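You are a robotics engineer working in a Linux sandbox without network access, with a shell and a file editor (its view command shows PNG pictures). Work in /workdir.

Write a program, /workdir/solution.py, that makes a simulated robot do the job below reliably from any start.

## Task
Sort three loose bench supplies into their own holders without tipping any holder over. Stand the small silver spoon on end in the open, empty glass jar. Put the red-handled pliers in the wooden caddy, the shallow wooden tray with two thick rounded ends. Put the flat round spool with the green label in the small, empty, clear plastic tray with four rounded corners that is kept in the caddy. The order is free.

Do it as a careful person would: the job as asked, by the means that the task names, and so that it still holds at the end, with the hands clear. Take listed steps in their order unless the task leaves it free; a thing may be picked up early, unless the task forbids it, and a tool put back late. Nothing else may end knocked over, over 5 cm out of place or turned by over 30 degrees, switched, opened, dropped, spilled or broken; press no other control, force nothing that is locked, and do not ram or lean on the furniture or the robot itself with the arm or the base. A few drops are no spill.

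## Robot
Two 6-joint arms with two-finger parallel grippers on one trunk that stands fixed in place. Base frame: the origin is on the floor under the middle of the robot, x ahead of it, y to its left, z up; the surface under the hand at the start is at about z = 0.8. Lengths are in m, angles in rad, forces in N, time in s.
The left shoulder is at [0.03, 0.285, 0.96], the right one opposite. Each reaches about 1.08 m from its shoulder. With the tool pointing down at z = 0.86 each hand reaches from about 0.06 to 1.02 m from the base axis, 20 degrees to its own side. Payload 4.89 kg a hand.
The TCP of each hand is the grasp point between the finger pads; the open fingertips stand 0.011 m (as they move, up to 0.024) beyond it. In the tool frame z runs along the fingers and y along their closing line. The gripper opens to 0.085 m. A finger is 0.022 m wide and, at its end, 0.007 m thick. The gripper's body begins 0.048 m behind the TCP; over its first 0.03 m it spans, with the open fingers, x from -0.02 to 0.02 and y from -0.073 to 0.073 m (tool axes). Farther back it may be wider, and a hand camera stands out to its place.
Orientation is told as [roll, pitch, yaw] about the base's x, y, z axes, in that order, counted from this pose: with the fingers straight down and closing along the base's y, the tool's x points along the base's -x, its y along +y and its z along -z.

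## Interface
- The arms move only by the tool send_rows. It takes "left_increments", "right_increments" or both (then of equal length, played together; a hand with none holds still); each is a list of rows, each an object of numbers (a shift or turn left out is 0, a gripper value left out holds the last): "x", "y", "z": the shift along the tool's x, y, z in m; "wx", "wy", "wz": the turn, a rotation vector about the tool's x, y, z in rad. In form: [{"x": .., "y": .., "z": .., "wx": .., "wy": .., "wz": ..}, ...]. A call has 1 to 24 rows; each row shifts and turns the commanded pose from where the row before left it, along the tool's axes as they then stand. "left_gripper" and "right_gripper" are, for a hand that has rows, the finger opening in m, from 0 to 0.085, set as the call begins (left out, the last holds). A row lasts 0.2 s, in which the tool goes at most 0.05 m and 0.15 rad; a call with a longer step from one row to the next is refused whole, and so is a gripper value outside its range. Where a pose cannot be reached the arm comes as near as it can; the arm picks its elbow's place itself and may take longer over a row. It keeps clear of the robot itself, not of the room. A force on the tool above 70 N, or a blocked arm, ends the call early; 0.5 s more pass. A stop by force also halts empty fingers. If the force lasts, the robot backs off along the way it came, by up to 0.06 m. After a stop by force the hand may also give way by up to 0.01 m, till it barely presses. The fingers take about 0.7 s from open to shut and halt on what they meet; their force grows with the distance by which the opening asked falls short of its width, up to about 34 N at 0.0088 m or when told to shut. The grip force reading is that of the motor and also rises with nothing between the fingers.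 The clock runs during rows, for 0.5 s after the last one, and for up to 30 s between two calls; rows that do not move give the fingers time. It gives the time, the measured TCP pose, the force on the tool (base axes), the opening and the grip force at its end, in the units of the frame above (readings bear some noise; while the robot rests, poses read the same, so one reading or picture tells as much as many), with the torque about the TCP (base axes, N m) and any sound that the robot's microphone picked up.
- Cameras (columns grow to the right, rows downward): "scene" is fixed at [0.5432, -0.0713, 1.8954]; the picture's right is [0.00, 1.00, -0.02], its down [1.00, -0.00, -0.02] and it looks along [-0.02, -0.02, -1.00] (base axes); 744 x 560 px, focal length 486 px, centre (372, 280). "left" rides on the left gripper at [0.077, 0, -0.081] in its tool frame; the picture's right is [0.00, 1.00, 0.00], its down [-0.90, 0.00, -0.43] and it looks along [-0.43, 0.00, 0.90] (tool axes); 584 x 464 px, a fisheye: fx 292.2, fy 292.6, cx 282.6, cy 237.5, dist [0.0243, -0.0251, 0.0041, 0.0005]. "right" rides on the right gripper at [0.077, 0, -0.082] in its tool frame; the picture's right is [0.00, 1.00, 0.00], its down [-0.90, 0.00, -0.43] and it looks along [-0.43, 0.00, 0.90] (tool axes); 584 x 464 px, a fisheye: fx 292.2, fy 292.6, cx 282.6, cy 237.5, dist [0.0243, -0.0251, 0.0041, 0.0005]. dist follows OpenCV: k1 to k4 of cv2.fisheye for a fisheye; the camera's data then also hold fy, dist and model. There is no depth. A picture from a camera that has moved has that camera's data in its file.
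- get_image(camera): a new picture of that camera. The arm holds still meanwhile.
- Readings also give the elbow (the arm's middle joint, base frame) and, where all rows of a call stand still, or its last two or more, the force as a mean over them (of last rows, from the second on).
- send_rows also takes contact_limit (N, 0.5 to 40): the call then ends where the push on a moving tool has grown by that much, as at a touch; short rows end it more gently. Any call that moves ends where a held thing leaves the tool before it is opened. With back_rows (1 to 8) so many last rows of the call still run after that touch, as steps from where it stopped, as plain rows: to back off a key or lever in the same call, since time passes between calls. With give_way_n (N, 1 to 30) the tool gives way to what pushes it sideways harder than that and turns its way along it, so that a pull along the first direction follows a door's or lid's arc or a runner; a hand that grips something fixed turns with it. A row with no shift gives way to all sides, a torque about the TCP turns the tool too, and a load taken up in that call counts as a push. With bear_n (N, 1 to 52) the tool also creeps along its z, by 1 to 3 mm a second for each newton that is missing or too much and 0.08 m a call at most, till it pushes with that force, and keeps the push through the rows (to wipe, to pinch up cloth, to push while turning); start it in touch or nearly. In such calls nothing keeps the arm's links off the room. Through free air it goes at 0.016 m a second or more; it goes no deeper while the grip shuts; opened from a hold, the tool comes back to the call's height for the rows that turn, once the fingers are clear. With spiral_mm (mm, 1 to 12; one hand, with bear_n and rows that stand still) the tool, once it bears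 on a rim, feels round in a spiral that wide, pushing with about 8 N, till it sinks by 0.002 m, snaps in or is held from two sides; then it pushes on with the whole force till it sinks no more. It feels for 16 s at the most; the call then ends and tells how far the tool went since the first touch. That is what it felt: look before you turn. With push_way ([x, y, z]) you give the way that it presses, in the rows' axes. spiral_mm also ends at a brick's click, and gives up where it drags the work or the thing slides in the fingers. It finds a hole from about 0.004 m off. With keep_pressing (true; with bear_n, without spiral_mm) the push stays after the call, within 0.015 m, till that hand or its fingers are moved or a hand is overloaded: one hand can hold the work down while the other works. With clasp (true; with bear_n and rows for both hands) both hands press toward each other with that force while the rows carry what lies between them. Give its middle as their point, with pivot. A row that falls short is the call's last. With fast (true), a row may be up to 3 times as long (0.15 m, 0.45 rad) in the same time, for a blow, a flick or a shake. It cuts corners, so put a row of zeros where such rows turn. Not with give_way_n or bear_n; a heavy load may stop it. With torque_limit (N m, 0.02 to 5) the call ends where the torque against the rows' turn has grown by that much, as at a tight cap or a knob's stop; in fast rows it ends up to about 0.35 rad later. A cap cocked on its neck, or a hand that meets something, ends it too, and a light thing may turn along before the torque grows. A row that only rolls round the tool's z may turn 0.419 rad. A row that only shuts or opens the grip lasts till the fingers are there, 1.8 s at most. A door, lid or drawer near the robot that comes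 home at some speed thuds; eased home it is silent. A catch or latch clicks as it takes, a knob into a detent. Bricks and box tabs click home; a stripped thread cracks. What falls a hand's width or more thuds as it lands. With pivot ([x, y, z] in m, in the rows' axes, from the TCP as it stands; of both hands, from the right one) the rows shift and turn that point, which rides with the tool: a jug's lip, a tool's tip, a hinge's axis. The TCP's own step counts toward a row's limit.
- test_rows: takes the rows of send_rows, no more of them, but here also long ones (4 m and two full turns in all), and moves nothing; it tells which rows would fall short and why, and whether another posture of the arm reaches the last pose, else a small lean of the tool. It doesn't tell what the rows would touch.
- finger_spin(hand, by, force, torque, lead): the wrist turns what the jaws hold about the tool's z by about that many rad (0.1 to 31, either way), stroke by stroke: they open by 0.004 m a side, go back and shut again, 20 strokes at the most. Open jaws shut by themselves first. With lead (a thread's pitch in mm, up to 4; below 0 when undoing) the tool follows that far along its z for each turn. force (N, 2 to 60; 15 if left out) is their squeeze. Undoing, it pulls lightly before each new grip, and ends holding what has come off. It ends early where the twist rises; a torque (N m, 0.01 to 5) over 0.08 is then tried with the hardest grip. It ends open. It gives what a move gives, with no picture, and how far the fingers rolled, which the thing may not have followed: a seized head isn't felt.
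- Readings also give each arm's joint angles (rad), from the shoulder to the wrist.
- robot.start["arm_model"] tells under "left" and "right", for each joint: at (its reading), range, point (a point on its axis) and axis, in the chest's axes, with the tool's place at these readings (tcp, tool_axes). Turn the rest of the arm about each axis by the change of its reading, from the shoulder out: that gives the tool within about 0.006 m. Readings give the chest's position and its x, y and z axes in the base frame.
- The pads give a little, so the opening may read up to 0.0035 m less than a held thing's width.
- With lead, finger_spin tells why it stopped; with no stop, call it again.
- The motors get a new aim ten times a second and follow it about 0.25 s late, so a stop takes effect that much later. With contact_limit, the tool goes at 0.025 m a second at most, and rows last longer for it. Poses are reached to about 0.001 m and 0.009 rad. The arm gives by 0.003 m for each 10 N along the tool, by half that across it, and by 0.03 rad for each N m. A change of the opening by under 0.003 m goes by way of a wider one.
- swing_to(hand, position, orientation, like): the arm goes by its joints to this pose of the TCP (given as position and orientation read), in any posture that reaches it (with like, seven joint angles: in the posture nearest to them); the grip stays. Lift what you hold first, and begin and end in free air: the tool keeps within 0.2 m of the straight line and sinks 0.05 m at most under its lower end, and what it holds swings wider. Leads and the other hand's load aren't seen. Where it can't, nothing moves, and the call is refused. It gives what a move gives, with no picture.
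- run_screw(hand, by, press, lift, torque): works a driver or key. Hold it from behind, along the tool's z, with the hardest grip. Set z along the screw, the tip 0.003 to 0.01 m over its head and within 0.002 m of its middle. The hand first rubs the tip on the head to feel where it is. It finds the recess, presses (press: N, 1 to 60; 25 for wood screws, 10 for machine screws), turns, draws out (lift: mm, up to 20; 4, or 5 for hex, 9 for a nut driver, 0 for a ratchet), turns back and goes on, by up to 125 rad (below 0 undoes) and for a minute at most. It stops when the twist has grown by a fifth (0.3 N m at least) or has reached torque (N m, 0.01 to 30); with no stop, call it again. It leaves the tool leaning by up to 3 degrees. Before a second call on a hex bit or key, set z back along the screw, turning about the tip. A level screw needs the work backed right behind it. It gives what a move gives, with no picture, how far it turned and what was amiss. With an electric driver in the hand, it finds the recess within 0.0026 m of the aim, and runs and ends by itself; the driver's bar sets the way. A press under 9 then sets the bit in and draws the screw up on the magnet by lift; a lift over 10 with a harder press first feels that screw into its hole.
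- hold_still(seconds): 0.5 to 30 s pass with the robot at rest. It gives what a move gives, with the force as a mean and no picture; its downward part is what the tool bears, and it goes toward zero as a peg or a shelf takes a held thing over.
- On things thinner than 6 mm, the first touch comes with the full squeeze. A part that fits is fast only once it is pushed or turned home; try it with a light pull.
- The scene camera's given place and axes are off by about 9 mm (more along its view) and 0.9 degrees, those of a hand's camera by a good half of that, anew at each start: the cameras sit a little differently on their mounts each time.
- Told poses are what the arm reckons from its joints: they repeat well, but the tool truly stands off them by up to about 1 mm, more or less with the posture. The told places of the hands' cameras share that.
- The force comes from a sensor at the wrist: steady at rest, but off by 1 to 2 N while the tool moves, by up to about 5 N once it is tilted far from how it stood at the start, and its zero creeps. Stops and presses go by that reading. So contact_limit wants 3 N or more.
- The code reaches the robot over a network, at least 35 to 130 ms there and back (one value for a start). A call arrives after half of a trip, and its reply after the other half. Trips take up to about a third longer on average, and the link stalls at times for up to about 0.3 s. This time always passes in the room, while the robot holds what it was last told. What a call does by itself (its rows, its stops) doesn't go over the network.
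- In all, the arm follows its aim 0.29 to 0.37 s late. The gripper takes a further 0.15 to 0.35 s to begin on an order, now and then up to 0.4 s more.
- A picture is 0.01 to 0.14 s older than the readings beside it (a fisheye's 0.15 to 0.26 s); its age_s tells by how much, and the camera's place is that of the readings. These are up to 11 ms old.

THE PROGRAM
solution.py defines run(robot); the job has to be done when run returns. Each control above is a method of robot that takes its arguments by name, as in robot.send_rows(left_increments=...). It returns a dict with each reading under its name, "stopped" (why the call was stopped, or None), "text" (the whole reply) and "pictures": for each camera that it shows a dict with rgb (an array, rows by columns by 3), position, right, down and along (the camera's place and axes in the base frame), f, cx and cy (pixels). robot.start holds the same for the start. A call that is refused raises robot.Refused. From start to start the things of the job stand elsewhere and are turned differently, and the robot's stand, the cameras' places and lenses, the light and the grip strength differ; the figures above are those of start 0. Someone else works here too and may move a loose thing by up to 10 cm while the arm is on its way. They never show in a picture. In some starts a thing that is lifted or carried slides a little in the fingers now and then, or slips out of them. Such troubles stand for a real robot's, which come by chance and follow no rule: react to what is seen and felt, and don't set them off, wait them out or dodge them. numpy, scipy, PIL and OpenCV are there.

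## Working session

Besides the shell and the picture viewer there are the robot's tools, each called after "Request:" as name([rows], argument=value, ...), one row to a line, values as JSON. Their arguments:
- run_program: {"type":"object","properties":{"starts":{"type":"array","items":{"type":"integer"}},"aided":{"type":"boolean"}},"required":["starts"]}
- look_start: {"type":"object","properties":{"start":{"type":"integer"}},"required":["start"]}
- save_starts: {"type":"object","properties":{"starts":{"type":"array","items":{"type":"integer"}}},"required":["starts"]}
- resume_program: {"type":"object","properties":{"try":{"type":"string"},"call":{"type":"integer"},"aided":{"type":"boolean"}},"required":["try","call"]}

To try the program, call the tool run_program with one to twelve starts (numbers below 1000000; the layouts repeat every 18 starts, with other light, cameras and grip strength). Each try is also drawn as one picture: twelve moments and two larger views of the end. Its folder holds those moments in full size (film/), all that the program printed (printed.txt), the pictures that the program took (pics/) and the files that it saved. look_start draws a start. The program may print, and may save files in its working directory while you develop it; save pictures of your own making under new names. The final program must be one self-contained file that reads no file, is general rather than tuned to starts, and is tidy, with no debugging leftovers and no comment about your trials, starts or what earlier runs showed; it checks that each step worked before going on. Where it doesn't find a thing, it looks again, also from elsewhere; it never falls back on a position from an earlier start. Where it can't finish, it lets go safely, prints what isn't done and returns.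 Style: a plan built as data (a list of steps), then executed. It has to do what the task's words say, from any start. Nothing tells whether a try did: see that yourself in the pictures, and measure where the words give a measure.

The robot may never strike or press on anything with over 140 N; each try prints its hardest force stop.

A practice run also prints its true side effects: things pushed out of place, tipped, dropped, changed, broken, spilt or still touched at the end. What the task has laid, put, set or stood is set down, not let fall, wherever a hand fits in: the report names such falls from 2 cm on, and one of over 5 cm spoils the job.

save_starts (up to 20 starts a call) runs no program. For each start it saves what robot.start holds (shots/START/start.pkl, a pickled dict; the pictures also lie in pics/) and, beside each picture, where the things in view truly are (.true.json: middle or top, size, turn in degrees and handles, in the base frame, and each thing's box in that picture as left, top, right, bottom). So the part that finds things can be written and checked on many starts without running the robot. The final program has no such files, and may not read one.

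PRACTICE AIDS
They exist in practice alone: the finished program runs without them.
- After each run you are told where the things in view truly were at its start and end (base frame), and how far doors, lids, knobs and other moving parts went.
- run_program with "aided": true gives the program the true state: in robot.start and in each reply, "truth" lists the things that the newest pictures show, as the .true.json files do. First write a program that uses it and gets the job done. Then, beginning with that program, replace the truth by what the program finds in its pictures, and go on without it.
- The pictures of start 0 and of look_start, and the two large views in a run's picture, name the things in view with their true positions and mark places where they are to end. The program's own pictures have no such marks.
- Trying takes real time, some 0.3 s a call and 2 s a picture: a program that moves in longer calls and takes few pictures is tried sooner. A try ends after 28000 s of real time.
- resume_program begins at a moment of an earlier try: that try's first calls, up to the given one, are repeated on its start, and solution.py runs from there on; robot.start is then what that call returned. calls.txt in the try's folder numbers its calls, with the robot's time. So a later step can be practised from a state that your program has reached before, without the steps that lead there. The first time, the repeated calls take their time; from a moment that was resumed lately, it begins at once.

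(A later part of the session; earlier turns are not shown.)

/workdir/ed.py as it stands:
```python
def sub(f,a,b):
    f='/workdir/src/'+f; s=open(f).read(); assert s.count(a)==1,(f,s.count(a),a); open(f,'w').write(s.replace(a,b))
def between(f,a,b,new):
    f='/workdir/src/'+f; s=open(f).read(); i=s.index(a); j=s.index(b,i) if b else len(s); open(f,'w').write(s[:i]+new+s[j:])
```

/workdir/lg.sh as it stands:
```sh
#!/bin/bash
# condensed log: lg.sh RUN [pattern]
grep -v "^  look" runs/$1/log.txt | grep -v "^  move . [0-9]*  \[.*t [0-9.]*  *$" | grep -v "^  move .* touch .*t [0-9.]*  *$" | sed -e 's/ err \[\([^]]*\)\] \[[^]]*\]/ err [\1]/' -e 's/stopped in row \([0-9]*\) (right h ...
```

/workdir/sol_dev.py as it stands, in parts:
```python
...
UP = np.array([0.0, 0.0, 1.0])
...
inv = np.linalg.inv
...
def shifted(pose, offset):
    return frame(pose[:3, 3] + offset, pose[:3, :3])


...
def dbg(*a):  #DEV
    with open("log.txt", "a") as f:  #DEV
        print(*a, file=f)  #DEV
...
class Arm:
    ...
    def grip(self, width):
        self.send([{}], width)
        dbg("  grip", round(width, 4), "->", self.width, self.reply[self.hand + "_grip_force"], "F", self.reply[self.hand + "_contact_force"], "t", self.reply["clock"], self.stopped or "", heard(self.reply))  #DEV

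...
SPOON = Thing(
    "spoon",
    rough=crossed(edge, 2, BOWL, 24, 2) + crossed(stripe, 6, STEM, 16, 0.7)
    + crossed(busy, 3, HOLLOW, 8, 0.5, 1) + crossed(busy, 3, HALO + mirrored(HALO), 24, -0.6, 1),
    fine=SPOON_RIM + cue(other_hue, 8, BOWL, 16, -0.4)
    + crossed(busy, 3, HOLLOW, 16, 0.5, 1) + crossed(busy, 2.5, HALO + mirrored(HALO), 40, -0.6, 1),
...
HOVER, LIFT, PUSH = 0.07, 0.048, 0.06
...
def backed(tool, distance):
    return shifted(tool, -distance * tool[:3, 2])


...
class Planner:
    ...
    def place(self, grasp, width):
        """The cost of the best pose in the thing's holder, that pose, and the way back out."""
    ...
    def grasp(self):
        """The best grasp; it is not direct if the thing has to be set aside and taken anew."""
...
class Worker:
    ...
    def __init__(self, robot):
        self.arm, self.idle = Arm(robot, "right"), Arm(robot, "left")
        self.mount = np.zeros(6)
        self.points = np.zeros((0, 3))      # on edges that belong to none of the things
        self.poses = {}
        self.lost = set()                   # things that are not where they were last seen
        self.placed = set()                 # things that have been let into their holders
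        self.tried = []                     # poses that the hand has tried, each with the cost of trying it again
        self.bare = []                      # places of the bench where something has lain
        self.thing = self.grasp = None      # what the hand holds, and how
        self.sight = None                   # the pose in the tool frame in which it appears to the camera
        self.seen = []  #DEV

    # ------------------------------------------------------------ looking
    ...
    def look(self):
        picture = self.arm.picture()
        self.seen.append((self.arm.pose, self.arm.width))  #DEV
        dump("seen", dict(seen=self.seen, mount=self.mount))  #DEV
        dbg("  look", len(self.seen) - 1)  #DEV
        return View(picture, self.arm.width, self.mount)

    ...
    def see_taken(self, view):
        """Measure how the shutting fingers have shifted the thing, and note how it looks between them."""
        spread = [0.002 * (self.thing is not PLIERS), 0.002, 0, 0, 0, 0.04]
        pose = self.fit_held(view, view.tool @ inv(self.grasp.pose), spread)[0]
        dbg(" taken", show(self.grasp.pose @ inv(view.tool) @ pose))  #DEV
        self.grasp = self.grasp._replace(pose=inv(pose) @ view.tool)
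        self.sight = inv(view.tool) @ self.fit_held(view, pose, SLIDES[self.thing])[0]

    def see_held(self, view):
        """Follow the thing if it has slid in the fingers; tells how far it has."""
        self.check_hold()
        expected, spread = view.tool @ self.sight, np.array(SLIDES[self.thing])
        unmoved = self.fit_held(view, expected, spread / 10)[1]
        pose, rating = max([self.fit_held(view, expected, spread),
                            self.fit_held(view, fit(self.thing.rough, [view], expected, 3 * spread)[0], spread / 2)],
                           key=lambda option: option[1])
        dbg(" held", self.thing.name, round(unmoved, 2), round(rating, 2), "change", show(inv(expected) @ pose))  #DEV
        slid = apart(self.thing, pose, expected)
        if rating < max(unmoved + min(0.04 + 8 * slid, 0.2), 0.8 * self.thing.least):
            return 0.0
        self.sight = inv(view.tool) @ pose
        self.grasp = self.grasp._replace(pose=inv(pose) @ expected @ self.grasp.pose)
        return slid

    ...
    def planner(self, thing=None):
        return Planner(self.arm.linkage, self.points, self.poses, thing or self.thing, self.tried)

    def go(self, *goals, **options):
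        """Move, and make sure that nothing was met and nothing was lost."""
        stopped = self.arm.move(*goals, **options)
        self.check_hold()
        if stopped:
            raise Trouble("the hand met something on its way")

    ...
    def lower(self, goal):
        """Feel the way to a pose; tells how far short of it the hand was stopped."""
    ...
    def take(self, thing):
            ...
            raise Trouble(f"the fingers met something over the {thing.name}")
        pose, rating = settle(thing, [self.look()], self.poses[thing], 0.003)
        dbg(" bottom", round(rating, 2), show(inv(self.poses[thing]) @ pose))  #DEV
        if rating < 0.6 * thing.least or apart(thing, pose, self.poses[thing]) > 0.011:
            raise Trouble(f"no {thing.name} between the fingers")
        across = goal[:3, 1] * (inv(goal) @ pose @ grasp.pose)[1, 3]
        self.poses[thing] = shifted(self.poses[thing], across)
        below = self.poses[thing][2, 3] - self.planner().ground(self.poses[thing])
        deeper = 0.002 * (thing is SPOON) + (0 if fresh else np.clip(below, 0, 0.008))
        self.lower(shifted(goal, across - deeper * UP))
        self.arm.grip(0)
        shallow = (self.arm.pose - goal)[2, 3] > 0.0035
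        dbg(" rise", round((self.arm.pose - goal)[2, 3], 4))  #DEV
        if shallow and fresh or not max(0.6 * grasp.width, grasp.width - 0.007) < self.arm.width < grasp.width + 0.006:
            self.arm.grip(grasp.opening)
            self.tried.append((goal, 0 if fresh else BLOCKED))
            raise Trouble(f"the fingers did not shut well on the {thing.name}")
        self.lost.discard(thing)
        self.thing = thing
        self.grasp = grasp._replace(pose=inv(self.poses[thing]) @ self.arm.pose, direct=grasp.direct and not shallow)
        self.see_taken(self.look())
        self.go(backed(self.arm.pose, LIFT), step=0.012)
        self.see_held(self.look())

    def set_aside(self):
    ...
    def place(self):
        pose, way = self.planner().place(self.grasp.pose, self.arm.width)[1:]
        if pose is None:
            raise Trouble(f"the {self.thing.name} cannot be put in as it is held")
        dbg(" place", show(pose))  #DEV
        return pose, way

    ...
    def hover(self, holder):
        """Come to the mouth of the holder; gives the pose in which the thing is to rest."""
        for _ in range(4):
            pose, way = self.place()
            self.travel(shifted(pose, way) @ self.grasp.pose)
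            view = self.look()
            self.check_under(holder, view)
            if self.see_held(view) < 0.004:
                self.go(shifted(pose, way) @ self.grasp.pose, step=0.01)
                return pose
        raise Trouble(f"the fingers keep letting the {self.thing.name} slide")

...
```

```bash
cd /workdir && ./lg.sh 025_start90 | sed -n '/== fetch ..spoon/,$p' | head -70; cat src/50_fit.py
```

```text
== fetch ['spoon', 'jar']
 grasp options 341 direct inf any 15.6
 grasp spoon 8.9 [8.7 0 25.8] [180 -5 180.] 0.024 False
 find spoon 1 [(0.63, '[498.2 -234.5 800.] [0 0 -15.4]')] [0.63, 0.59, 0.41, 0.34, 0.32, 0.23, 0.1, -0.08] moved 1.5
 bottom 0.39 [1.1 -0.8 0.] [0 0 0.6]
 move r 2 touch [0.5073 -0.2373 0.8246] err [0.7 0 0.8] w 0.0239 F [0.4, -1.0, 0.9] t 336.1 TOUCH
 grip 0 -> 0.0059 42.5 F [-0.1, -1.4, 1.0] t 337.6 
 rise -0.001
 TRUE spoon (0.499, -0.236, 0.807) -16.0 0 (0.8, 0.814) in tool [7 -1 18.]
 taken [0.4 -0.1 -0.] [0 0 0.7]
 TRUE spoon (0.503, -0.238, 0.854) -16.0 0 (0.847, 0.862) in tool [6 -2 19.]
 held spoon 0.24 0.24 change [0.1 -0.1 -0.4] [-0.1 0.2 -0.1]
 aside [532.8 -224.8 800.] [0 0 -69.9]
 TRUE spoon (0.534, -0.226, 0.847) -71.0 0 (0.84, 0.855) in tool [6 0 18.]
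 held spoon 0.24 0.25 change [1.7 0 1.] [0 1.2 0.2]
 move r 5 touch [0.5357 -0.2337 0.8248] err [-0.2 -0.5 2.] w 0.0059 F [0.4, 0.1, 0.6] t 353.1 TOUCH
 grip 0.0209 -> 0.0209 0.2 F [0.1, 0.0, 0.0] t 354.4 
 grasp options 604 direct 8.8 any 0.8
 grasp spoon 0.7 [-21.8 0 27.1] [180 -19 -0.] 0.024 True
 TRUE spoon (0.533, -0.227, 0.807) -71.0 0 (0.8, 0.814) in tool [15 0 98.]
 find spoon 1 [(0.56, '[532.8 -226.2 800.] [0 0 -71.5]')] [0.56, 0.52, 0.18, 0.16, 0.14, 0.13, 0.13, -0.08] moved 2.0
 bottom 0.48 [0.3 -0.8 0.] [0 0 0.4]
 move r 2 touch [0.5248 -0.2054 0.8262] err [0.2 0.1 1.] w 0.0239 F [0.2, -0.6, -0.4] t 379.5 TOUCH
 grip 0 -> 0.0076 44.1 F [-0.1, -0.8, -0.3] t 381.1 
 rise -0.0008
 TRUE spoon (0.532, -0.227, 0.807) -72.0 0 (0.8, 0.814) in tool [15 0 26.]
 taken [-0.2 -0.4 -0.] [0 0 -0.7]
 TRUE spoon (0.528, -0.212, 0.852) -72.0 0 (0.845, 0.859) in tool [15 0 25.]
 held spoon 0.42 0.44 change [0.2 0.4 -0.4] [-0.1 -0.9 -0.4]
== carry ['spoon', 'jar']
 place [655.9 -215.5 879.2] [0 77 140.]
 move r 26 [0.5434 -0.2033 0.9539] err [-72 43 0.1] w 0.0 F [-0.4, -0.5, 0.1] t 390.6 LEFT row 10
 grip 0.02 -> 0.02 0.0 F [-0.2, -0.6, -0.2] t 392.0 
!! the spoon slipped out of the fingers
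== fetch ['spoon', 'jar']
 TRUE spoon (0.517, -0.128, 0.807) -75.0 18 (0.796, 0.819) in tool [5 97 140.]
 propped 0.31 [549.5 -49.8 799.6] [39 -2.2 -4.4] level 0.27
 find spoon 2 [(0.38, '[520.2 -125.2 800.] [0 0 -78.1]')] [0.38, 0.27, 0.25, 0.24, 0.24, 0.21, 0.2] moved 113.7
 grasp options 592 direct 10.4 any 2.9
 grasp spoon 1.3 [-20.7 0 26.7] [180 -12 -0.] 0.024 True
 find spoon 1 [(0.46, '[519.9 -126.5 800.] [0 0 -75.6]')] [0.46, 0.41, 0.22, 0.21, 0.19, 0.19, 0.18, 0.17] moved 3.7
 bottom 0.4 [3.5 2.2 0.] [0 0 2.1]
 move r 2 touch [0.5158 -0.1048 0.8253] err [-0.9 0.5 0.7] w 0.0239 F [-0.7, 0.5, 0.4] t 423.6 TOUCH
 grip 0 -> 0.0076 43.9 F [0.4, -0.1, 0.1] t 424.9 
 rise -0.001
 TRUE spoon (0.521, -0.127, 0.807) -76.0 11 (0.797, 0.817) in tool [18 0 23.]
 taken [0.3 -0.8 0.] [0 0 0.3]
 grip 0.02 -> 0.02 0.0 F [0.0, 0.1, -1.0] t 429.3 
!! the spoon slipped out of the fingers
== fetch ['spoon', 'jar']
 TRUE spoon (0.52, -0.119, 0.807) -74.0 18 (0.796, 0.819) in tool [17 -3 143.]
 propped 0.42 [522.5 -116.7 797.2] [1.2 -4.7 -75.6] level 0.41
 propped 0.3 [490.5 -328.4 809.4] [-31.9 -2.7 -30.2] level 0.24
 find spoon 2 [(0.41, '[522.7 -115.3 800.] [0 0 -77.3]')] [0.41, 0.26, 0.2, 0.19, 0.19, 0.19, 0.18] moved 5.6
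 grasp options 458 direct 22.3 any 8.9
 grasp spoon 3.1 [-20.7 0.1 26.7] [180 -12 -4.] 0.024 True
 find spoon 1 [(0.45, '[521.1 -115.4 800.] [0 0 -75.8]')] [0.45, 0.41, 0.21, 0.2, 0.19, 0.15, 0.11, -0.02] moved 3.4
 bottom 0.4 [2.5 2.8 0.] [0 0 0.8]
 grip 0 -> 0.0076 44.9 F [-0.1, 0.2, 3.5] t 464.7 
 rise -0.0008
 TRUE spoon (0.525, -0.118, 0.807) -79.0 13 (0.797, 0.817) in tool [20 0 24.]
 taken [2 -2.1 0.] [0 0 -0.6]
 grip 0.02 -> 0.02 0.0 F [-0.3, 0.5, -0.3] t 469.0 
!! the spoon slipped out of the fingers
== fetch ['spoon', 'jar']
 TRUE spoon (0.523, -0.112, 0.807) -81.0 0 (0.8, 0.814) in tool [17 -5 144.]
 propped 0.44 [523.3 -110.5 799.] [1.9 -3 -80.6] level 0.33
 find spoon 2 [(0.33, '[527 -115.1 800.] [0 0 -77.9]')] [0.33, 0.22, 0.21, 0.2, 0.16, 0.14, 0.13] moved 10.4
 grasp options 446 direct 22.3 any 8.9
 grasp spoon 3.1 [-20.7 0.1 26.7] [180 -12 -4.] 0.024 True

# ---------------------------------------------------------------- finding a shape in pictures
# A cue tests three colours in a row (a, b, c; logarithms) at many places of a thing.

def soft(value, scale):
    return value / (abs(value) + scale)


def dot(a, b):
    return np.einsum("...i,...i->...", a, b)


def blend(colours, *weights):
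    return colours @ np.float32(weights)


def edge(a, b, c):
    return soft(np.sqrt(dot(a - c, a - c)), 0.3)


def stripe(a, b, c):
    return soft(np.sqrt(np.maximum(dot(b - a, b - c), 0)), 0.2)


def faint_stripe(a, b, c):
    return soft(np.sqrt(np.maximum(dot(b - a, b - c), 0)), 0.06)


def busy(a, b, c):
    return soft(dot(a + c - 2 * b, a + c - 2 * b), 0.022)


def other_hue(a, b, c):
    return soft(dot(a - c, a - c) - blend(a - c, 1, 1, 1) ** 2 / 3, 0.04)


def light(a, b, c):
    return soft(np.maximum(np.minimum(blend(b - a, 1, 1, 1), blend(b - c, 1, 1, 1)), 0), 0.4)


def redder(a, b, c):
    return soft(blend(a - c, 1, -1, 0), 0.4)


def greener(a, b, c):
    return soft(blend(a - c, -0.7, 1, -0.3), 0.1)


def tinted(a, b, c):
    tint = blend(a - c, -0.5, 1, -0.5) / 0.03
    return 1.4 * tint / (1 + tint * tint)


def yellower(a, b, c):
    return soft(blend(a - c, 0.5, 0.5, -1), 0.3)


Cue = collections.namedtuple("Cue", "test reach points normals weight")


def trace(path, count):
    """Evenly spread points on a path, and the normals to its right."""
    path = np.array(path, float)
    run = np.r_[0, np.cumsum(np.linalg.norm(np.diff(path, axis=0), axis=1))]
    ahead, behind = (np.stack([np.interp((np.arange(count) + 0.5 + side) / count * run[-1], run, column)
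                               for column in path.T], 1) for side in (0.02, -0.02))
    return (ahead + behind) / 2, unit(np.cross(ahead - behind, UP))


def cue(test, reach, path, count, weight=1.0):
    """A test across a path (in mm) that has the inside to its left."""
    points, normals = trace(path, count)
    return [Cue(test, reach / 1000, points / 1000, normals, weight)]


def crossed(test, reach, path, count, weight=1.0, along=-1.0):
    """A test across a path and along it; a line answers only across, clutter both ways."""
    across, = cue(test, reach, path, count, weight)
    return [across, across._replace(normals=np.cross(UP, across.normals), weight=along * weight)]


def circle(radius, z):
    return [radius * heading(angle) + z * UP for angle in np.linspace(0, 2 * np.pi, 113)]


def mirrored(path):
    return [(x, -y, z) for x, y, z in reversed(path)]


def rate(cues, views, poses):
    """How well the views bear out each of the poses, from 0 to about 1."""
    probes = np.vstack([c.points + side * c.reach * c.normals for c in cues for side in (-1, 0, 1)])
    points = (probes @ poses[:, :3, :3].transpose(0, 2, 1) + poses[:, None, :3, 3]).astype(np.float32)
    ends = np.cumsum([len(c.points) for c in cues for _ in range(3)])[:-1]
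    total, seen = np.zeros((2, len(cues), len(poses)))
    for view in views:
        colours, clear = (np.split(part, ends, 1) for part in view.sample(points, view.logs))
        for k, c in enumerate(cues):
            visible = clear[3 * k] & clear[3 * k + 2]
            total[k] += (c.test(*colours[3 * k:3 * k + 3]) * visible).mean(1)
            seen[k] += visible.mean(1)
    weights = np.array([c.weight for c in cues])
    return weights @ (total / np.maximum(seen, 0.6)) / weights[weights > 0].sum()


def fit(cues, views, pose, spread, rounds=12, loyalty=0.002):
    """The best pose near a given one, and its rating; spread is in its own axes, as shifts and turns."""
    def varied(steps):
        changes = np.tile(np.eye(4), (len(steps), 1, 1))
        changes[:, :3, :3], changes[:, :3, 3] = turn(steps[:, 3:] * spread[3:]), steps[:, :3] * spread[:3]
        return pose @ changes

    spread, random = np.array(spread), np.random.default_rng(0)
    middle, scatter = np.zeros(6), np.eye(6)
    for _ in range(rounds):
        steps = np.vstack([middle, random.multivariate_normal(middle, scatter, 40 * np.count_nonzero(spread))])
        merit = rate(cues, views, varied(steps)) - loyalty * dot(steps, steps)
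        best = steps[np.argsort(-merit)[:len(steps) // 10]]
        scatter = 0.75 * np.cov(best.T) + 0.2 * scatter
        middle = best.mean(0)
    found = varied(middle[None])
    return found[0], rate(cues, views, found)[0]


def scan(cues, views, grid, z, angles, count):
    """The most promising level poses all over a grid."""
    def moved(image, offset):
        return np.roll(image, -np.round(offset[:2] / grid.cell).astype(int), (0, 1))

    directions = [heading(angle) for angle in np.arange(16) * np.pi / 8]
    answers = {}
    for test, reach, level in {(c.test, c.reach, round(c.points[:, 2].mean(), 3)) for c in cues}:
        total, seen = np.zeros((16, *grid.shape), np.float32), np.full(grid.shape, 1e-3, np.float32)
        for view in views:
            points = grid.at(z + level).astype(np.float32)
            colours, clear = view.sample(points, view.logs)
            weight = ndimage.minimum_filter(clear, 2 * int(reach / grid.cell) + 3) * view.worth(points)
            for k, direction in enumerate(directions[:8]):
                a, c = moved(colours, -reach * direction), moved(colours, reach * direction)
                total[k] += weight * test(a, colours, c)
                total[k + 8] += weight * test(c, colours, a)
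            seen += weight
        answers[test, reach, level] = total / seen
    best, best_angle = np.full(grid.shape, -1.0, np.float32), np.zeros(grid.shape)
    for angle in angles:
        score, turned = np.zeros(grid.shape, np.float32), turn(UP * angle)
        for c in cues:
            maps = answers[c.test, c.reach, round(c.points[:, 2].mean(), 3)]
            ways = np.argmax(c.normals @ turned.T @ np.transpose(directions), 1)
            score += c.weight / len(ways) * sum(moved(maps[k], turned @ p) for k, p in zip(ways, c.points))
        best_angle[score > best] = angle
        best = np.maximum(best, score)
    peaks = np.argwhere(best == ndimage.maximum_filter(best, int(0.03 / grid.cell)))
    peaks = sorted(map(tuple, peaks), key=lambda peak: -best[peak])[:count]
    scan.last = best, [round(float(best[p]), 2) for p in peaks]  #DEV
    return [frame([*grid.xy[peak], z], turn(UP * best_angle[peak])) for peak in peaks]
```

```bash
cd /workdir && ./lg.sh 025_start90 | sed -n '/== fetch ..spoon/,$p' | sed -n '70,135p'; grep -n "^  look\|held spoon" runs/025_start90/log.txt | tail -40; ls runs/025_start90 runs/025_start90/pics | tail -30
```

```text
 grasp spoon 3.1 [-20.7 0.1 26.7] [180 -12 -4.] 0.024 True
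 find spoon 1 [(0.48, '[522.6 -111.3 800.] [0 0 -80.4]')] [0.48, 0.47, 0.25, 0.24, 0.15, 0.15, 0.1, 0.03] moved 8.2
 bottom 0.49 [-2.6 -1.8 0.] [0 0 -2.1]
 move r 2 touch [0.5204 -0.0923 0.8256] err [0.6 0.7 0.9] w 0.0239 F [-0.8, -0.8, 1.5] t 501.2 TOUCH
 grip 0 -> 0.0072 44.4 F [-1.1, -1.8, 0.4] t 502.8 
 rise -0.0008
 TRUE spoon (0.523, -0.112, 0.807) -83.0 2 (0.799, 0.815) in tool [15 0 23.]
 taken [-2.5 -2.1 0.] [0 0 -2.4]
 TRUE spoon (0.52, -0.09, 0.874) -83.0 57 (0.811, 0.936) in tool [7 0 0.]
 held spoon -0.03 0.01 change [-13.5 -1.1 -0.3] [2.4 0.6 -2.6]
== carry ['spoon', 'jar']
 place [635.5 -222.9 879.2] [0 77 80.]
 TRUE spoon (0.591, -0.189, 0.952) 78.0 35 (0.906, 0.998) in tool [3 1 -0.]
 held spoon -0.03 -0.0 change [-32.6 -6.2 4.2] [6.6 -4.7 -7.9]
 find jar 1 [(0.59, '[640.1 -202.3 800.] [0 0 0.]')] [0.59, 0.55, 0.19, 0.18, 0.15] moved 1.1
== stand_spoon ['spoon', 'jar']
 place [636.3 -223.7 879.2] [0 77 80.]
 TRUE spoon (0.638, -0.202, 0.98) 78.0 18 (0.951, 1.008) in tool [4 0 0.]
 under jar 0.39
 held spoon -0.03 0.15 change [14.9 10 12.1] [-0.3 -10.9 -1.5]
 grip 0.0192 -> 0.02 0.1 F [-1.4, 0.3, -1.9] t 533.4 
 TRUE spoon (0.611, -0.182, 0.807) 53.0 5 (0.799, 0.815) in tool [60 -31 166.]
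 TRUE jar (0.64, -0.204, 0.839) 142.0 0 (0.8, 0.878) in tool [53 -64 130.]
 rating 0.12 jar 0.39
 check spoon [620.8 -217.2 867.8] [-11.5 62.3 27.4] False
!! no spoon seen in the holder
== fetch ['spoon', 'jar']
 propped 0.3 [494 -48.6 801.7] [20.2 -0.3 -5.4] level 0.27
 find spoon 2 [(0.45, '[611.3 -180.1 800.] [0 0 53.]')] [0.45, 0.27, 0.27, 0.26, 0.23, 0.22, 0.1] moved 158.8
 push [682.4 -118.9 828.9] [-180 -18 -80.] [613.7 -151.4 828.9] [-180 -18 -80.]
 TRUE spoon (0.582, -0.209, 0.807) 79.0 0 (0.8, 0.814) in tool [55 -15 154.]
 find spoon 2 [(0.41, '[581.5 -206.6 800.] [0 0 78.9]')] [0.41, 0.21, 0.21, 0.2, 0.13, 0.08, 0.04] moved 61.2
 grasp options 6 direct inf any 25.1
 grasp spoon 18.2 [-30.7 0 25.3] [180 2 -8.] 0.024 False
 find spoon 1 [(0.51, '[581 -207.5 800.] [0 0 78.9]')] [0.51, 0.47, 0.3, 0.29, 0.25, 0.21, 0.15, 0.11] moved 1.0
 bottom 0.53 [-0.5 0 0.] [0 0 -0.3]
 move r 2 touch [0.5755 -0.2378 0.8243] err [0.1 -0.6 1.1] w 0.0239 F [-0.5, -0.1, 1.1] t 624.2 TOUCH
 grip 0 -> 0.0079 45.1 F [-0.4, -0.4, 3.4] t 625.8 
 rise 0.0004
 TRUE spoon (0.584, -0.209, 0.807) 76.0 20 (0.795, 0.819) in tool [31 -1 17.]
 taken [-0.2 -3.2 0.] [0 0 -3.5]
 TRUE spoon (0.583, -0.207, 0.858) 81.0 91 (0.833, 0.882) in tool [30 -2 13.]
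 held spoon 0.12 0.35 change [8.5 -1.5 -4.6] [5.3 -15.5 -0.]
 aside [532.6 -178.7 800.] [0 0 -80.]
 TRUE spoon (0.537, -0.175, 0.859) -76.0 86 (0.832, 0.885) in tool [32 -3 11.]
 held spoon 0.3 0.39 change [3.6 0.3 7.8] [1.3 -9.8 -1.5]
 move r 8 touch [0.5338 -0.1475 0.8431] err [0.4 0.5 0.7] w 0.0029 F [-0.6, 0.2, 1.5] t 645.7 TOUCH
 grip 0.0179 -> 0.018 0.2 F [0.2, 0.2, 1.0] t 647.0 
 grasp options 637 direct 8.8 any 0.8
 grasp spoon 0.7 [-21.8 0 27.1] [180 -19 -0.] 0.024 True
 TRUE spoon (0.546, -0.169, 0.807) -69.0 0 (0.8, 0.814) in tool [7 -15 94.]
 find spoon 1 [(0.51, '[545.8 -167.3 800.] [0 0 -69.8]')] [0.51, 0.5, 0.26, 0.2, 0.18, 0.17, 0.14, 0.12] moved 28.5
 grasp options 563 direct 8.8 any 0.8
 grasp spoon 0.7 [-21.8 0 27.1] [180 -19 -0.] 0.024 True
 find spoon 1 [(0.55, '[545.3 -168.3 800.] [0 0 -68.8]')] [0.55, 0.51, 0.23, 0.16, 0.1, 0.09, 0.05, 0.04] moved 2.1
 bottom 0.45 [0.1 -0.6 0.] [0 0 0.7]
 grip 0 -> 0.0076 45.0 F [-1.4, -1.0, 5.0] t 680.7 
 rise -0.0008
 TRUE spoon (0.545, -0.169, 0.807) -70.0 1 (0.8, 0.814) in tool [16 0 26.]
 taken [-0.2 -0.6 -0.] [0 0 -0.1]
 TRUE spoon (0.54, -0.155, 0.851) -70.0 1 (0.844, 0.859) in tool [15 0 26.]
 held spoon 0.49 0.5 change [-0.3 -0.8 -1.1] [-0.4 -2.1 1.1]
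== carry ['spoon', 'jar']
 place [656.7 -216.3 879.2] [0 77 140.]
 TRUE spoon (0.609, -0.242, 0.926) 140.0 28 (0.886, 0.965) in tool [13 -1 25.]
 held spoon 0.46 0.48 change [-0.3 0 0.2] [-0.2 -0.5 -0.4]
344:  look 70
345: held spoon -0.03 0.01 change [-13.5  -1.1  -0.3] [ 2.4  0.6 -2.6]
350:  look 71
351: held spoon -0.03 -0.0 change [-32.6  -6.2   4.2] [ 6.6 -4.7 -7.9]
357:  look 72
359: held spoon -0.03 0.15 change [14.9 10.  12.1] [ -0.3 -10.9  -1.5]
368:  look 73
370:  look 74
372:  look 75
378:  look 76
380:  look 77
391:  look 78
393:  look 79
398:  look 80
403:  look 81
409:  look 82
413:  look 83
414: held spoon 0.12 0.35 change [ 8.5 -1.5 -4.6] [  5.3 -15.5  -0. ]
418:  look 84
419: held spoon 0.3 0.39 change [3.6 0.3 7.8] [ 1.3 -9.8 -1.5]
427:  look 85
432:  look 86
437:  look 87
443:  look 88
447:  look 89
448: held spoon 0.49 0.5 change [-0.3 -0.8 -1.1] [-0.4 -2.1  1.1]
453:  look 90
454: held spoon 0.46 0.48 change [-0.3  0.   0.2] [-0.2 -0.5 -0.4]
460:  look 91
462: held spoon 0.29 0.3 change [-0.7 -0.   0.9] [-0.1 -0.4 -0.1]
470:  look 92
472:  look 93
474:  look 94
478:  look 95
480:  look 96
484:  look 97
486:  look 98
490:  look 99
492:  look 100
494:  look 101
383_right.json
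383_right.png
388_right.json
388_right.png
391_right.json
391_right.png
395_right.json
395_right.png
398_right.json
398_right.png
407_right.json
407_right.png
410_right.json
410_right.png
413_right.json
413_right.png
416_right.json
416_right.png
419_right.json
419_right.png
422_right.json
422_right.png
425_right.json
425_right.png
428_right.json
428_right.png
431_right.json
431_right.png
434_right.json
434_right.png
```

```bash
cd /workdir && cat > /tmp/e1.py <<'P'
import sys; sys.path.insert(0,'/workdir')
from ed import *
F='80_work.py'
sub(F,'''        self.sight = None                   # the pose in the tool frame in which it appears to the camera
''','''        self.sight = None                   # the pose in the tool frame in which it appears to the camera
        self.missed = False                 # whether the fingers last shut on nothing
''')
sub(F,'''        """Follow the thing if it has slid in the fingers; tells how far it has."""''',
'''        """Follow the thing if it has slid in the fingers; tells how far it has.

        If it cannot be made out any more, it has to be taken anew.
        """''')
sub(F,'''        if rating < max(unmoved + min(0.04 + 8 * slid, 0.2), 0.8 * self.thing.least):
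            return 0.0
''','''        if rating < max(unmoved + min(0.04 + 8 * slid, 0.2), 0.8 * self.thing.least):
            self.grasp = self.grasp._replace(direct=self.grasp.direct and unmoved > 0.09)
            return 0.0
''')
sub(F,'''        deeper = 0.002 * (thing is SPOON) + (0 if fresh else np.clip(below, 0, 0.008))
        self.lower(shifted(goal, across - deeper * UP))
        self.arm.grip(0)
        shallow = (self.arm.pose - goal)[2, 3] > 0.0035
        dbg(" rise", round((self.arm.pose - goal)[2, 3], 4))  #DEV
        if shallow and fresh or not max(0.6 * grasp.width, grasp.width - 0.007) < self.arm.width < grasp.width + 0.006:
''','''        deeper = 0.002 * (thing is SPOON) + max(0.007 * self.missed, 0 if fresh else min(below, 0.008))
        self.lower(shifted(goal, across - deeper * UP))
        self.arm.grip(0)
        rise, width = (self.arm.pose - goal)[2, 3], self.arm.width
        self.missed = width < 0.001
        dbg(" rise", round(rise, 4))  #DEV
        if rise > 0.0035 and fresh or not max(0.6 * grasp.width, grasp.width - 0.007) < width < grasp.width + 0.006:
''')
sub(F,'''        self.grasp = grasp._replace(pose=inv(self.poses[thing]) @ self.arm.pose, direct=grasp.direct and not shallow)
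        self.see_taken(self.look())
        self.go(backed(self.arm.pose, LIFT), step=0.012)
        self.see_held(self.look())
''','''        direct = grasp.direct and abs(rise) <= 0.0035
        self.grasp = grasp._replace(pose=inv(self.poses[thing]) @ self.arm.pose, direct=direct)
        self.see_taken(self.look())
        self.lift()
        self.see_held(self.look())

    def lift(self):
        """Raise the hand: straight up if there is room, or else back along its fingers."""
        tool, gap = self.arm.pose, self.planner().gap
        room = all(gap(shifted(tool, share * LIFT * UP), self.arm.width) > 0.005 for share in (0.25, 0.5, 1))
        dbg(" lift", room)  #DEV
        self.go(shifted(tool, LIFT * UP) if room else backed(tool, LIFT), step=0.012)
''')
sub(F,'''        pose, way = self.planner().place(self.grasp.pose, self.arm.width)[1:]
        if pose is None:
''','''        pose, way = self.planner().place(self.grasp.pose, self.arm.width)[1:]
        if pose is None or not self.grasp.direct:
''')
sub(F,'''            if self.see_held(view) < 0.004:
''','''            if self.see_held(view) < 0.004 and self.grasp.direct:
''')
P
python /tmp/e1.py && ./build.sh && python -c "import sol_dev" && awk 'length>120 && !/#DEV/' sol_dev.py; cat runs/0*/log.txt | grep "^ held" | awk '{ if ($3<0.13) print $2,$3,$4}' | sort | uniq -c | sort -k3 -n | head -60; grep -h "^ rise" runs/02[2-5]*/log.txt | awk '{print $2}' | sort -n | uniq -c | head -20
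```

```text
      1 spoon -0.03 -0.0
      1 spoon -0.03 0.01
      1 spoon -0.03 0.15
      1 pliers -0.02 0.25
      1 spoon 0.01 0.19
      1 spoon 0.02 0.13
      1 spoon 0.02 0.19
      1 spoon 0.02 0.57
      1 spoon 0.06 0.54
      2 spoon 0.06 0.16
      1 spoon 0.07 0.08
      1 spoon 0.08 0.45
      1 spoon 0.1 0.21
      1 spoon 0.11 0.13
      1 spoon 0.11 0.16
      1 spoon 0.11 0.22
      2 spoon 0.11 0.12
      1 spool 0.12 0.61
      1 spoon 0.12 0.26
      1 spoon 0.12 0.35
      2 -0.0018
      1 -0.0017
      1 -0.0014
      1 -0.0011
      2 -0.001
      6 -0.0008
      2 -0.0007
      2 -0.0006
      5 -0.0005
      5 -0.0004
      7 -0.0003
      6 -0.0002
      4 -0.0001
      2 -0.0
      2 0.0
      2 0.0001
      2 0.0002
      4 0.0003
      2 0.0004
      2 0.0005
```

```bash
cd /workdir && cp sol_dev.py solution.py
```

```text
(no output)
```

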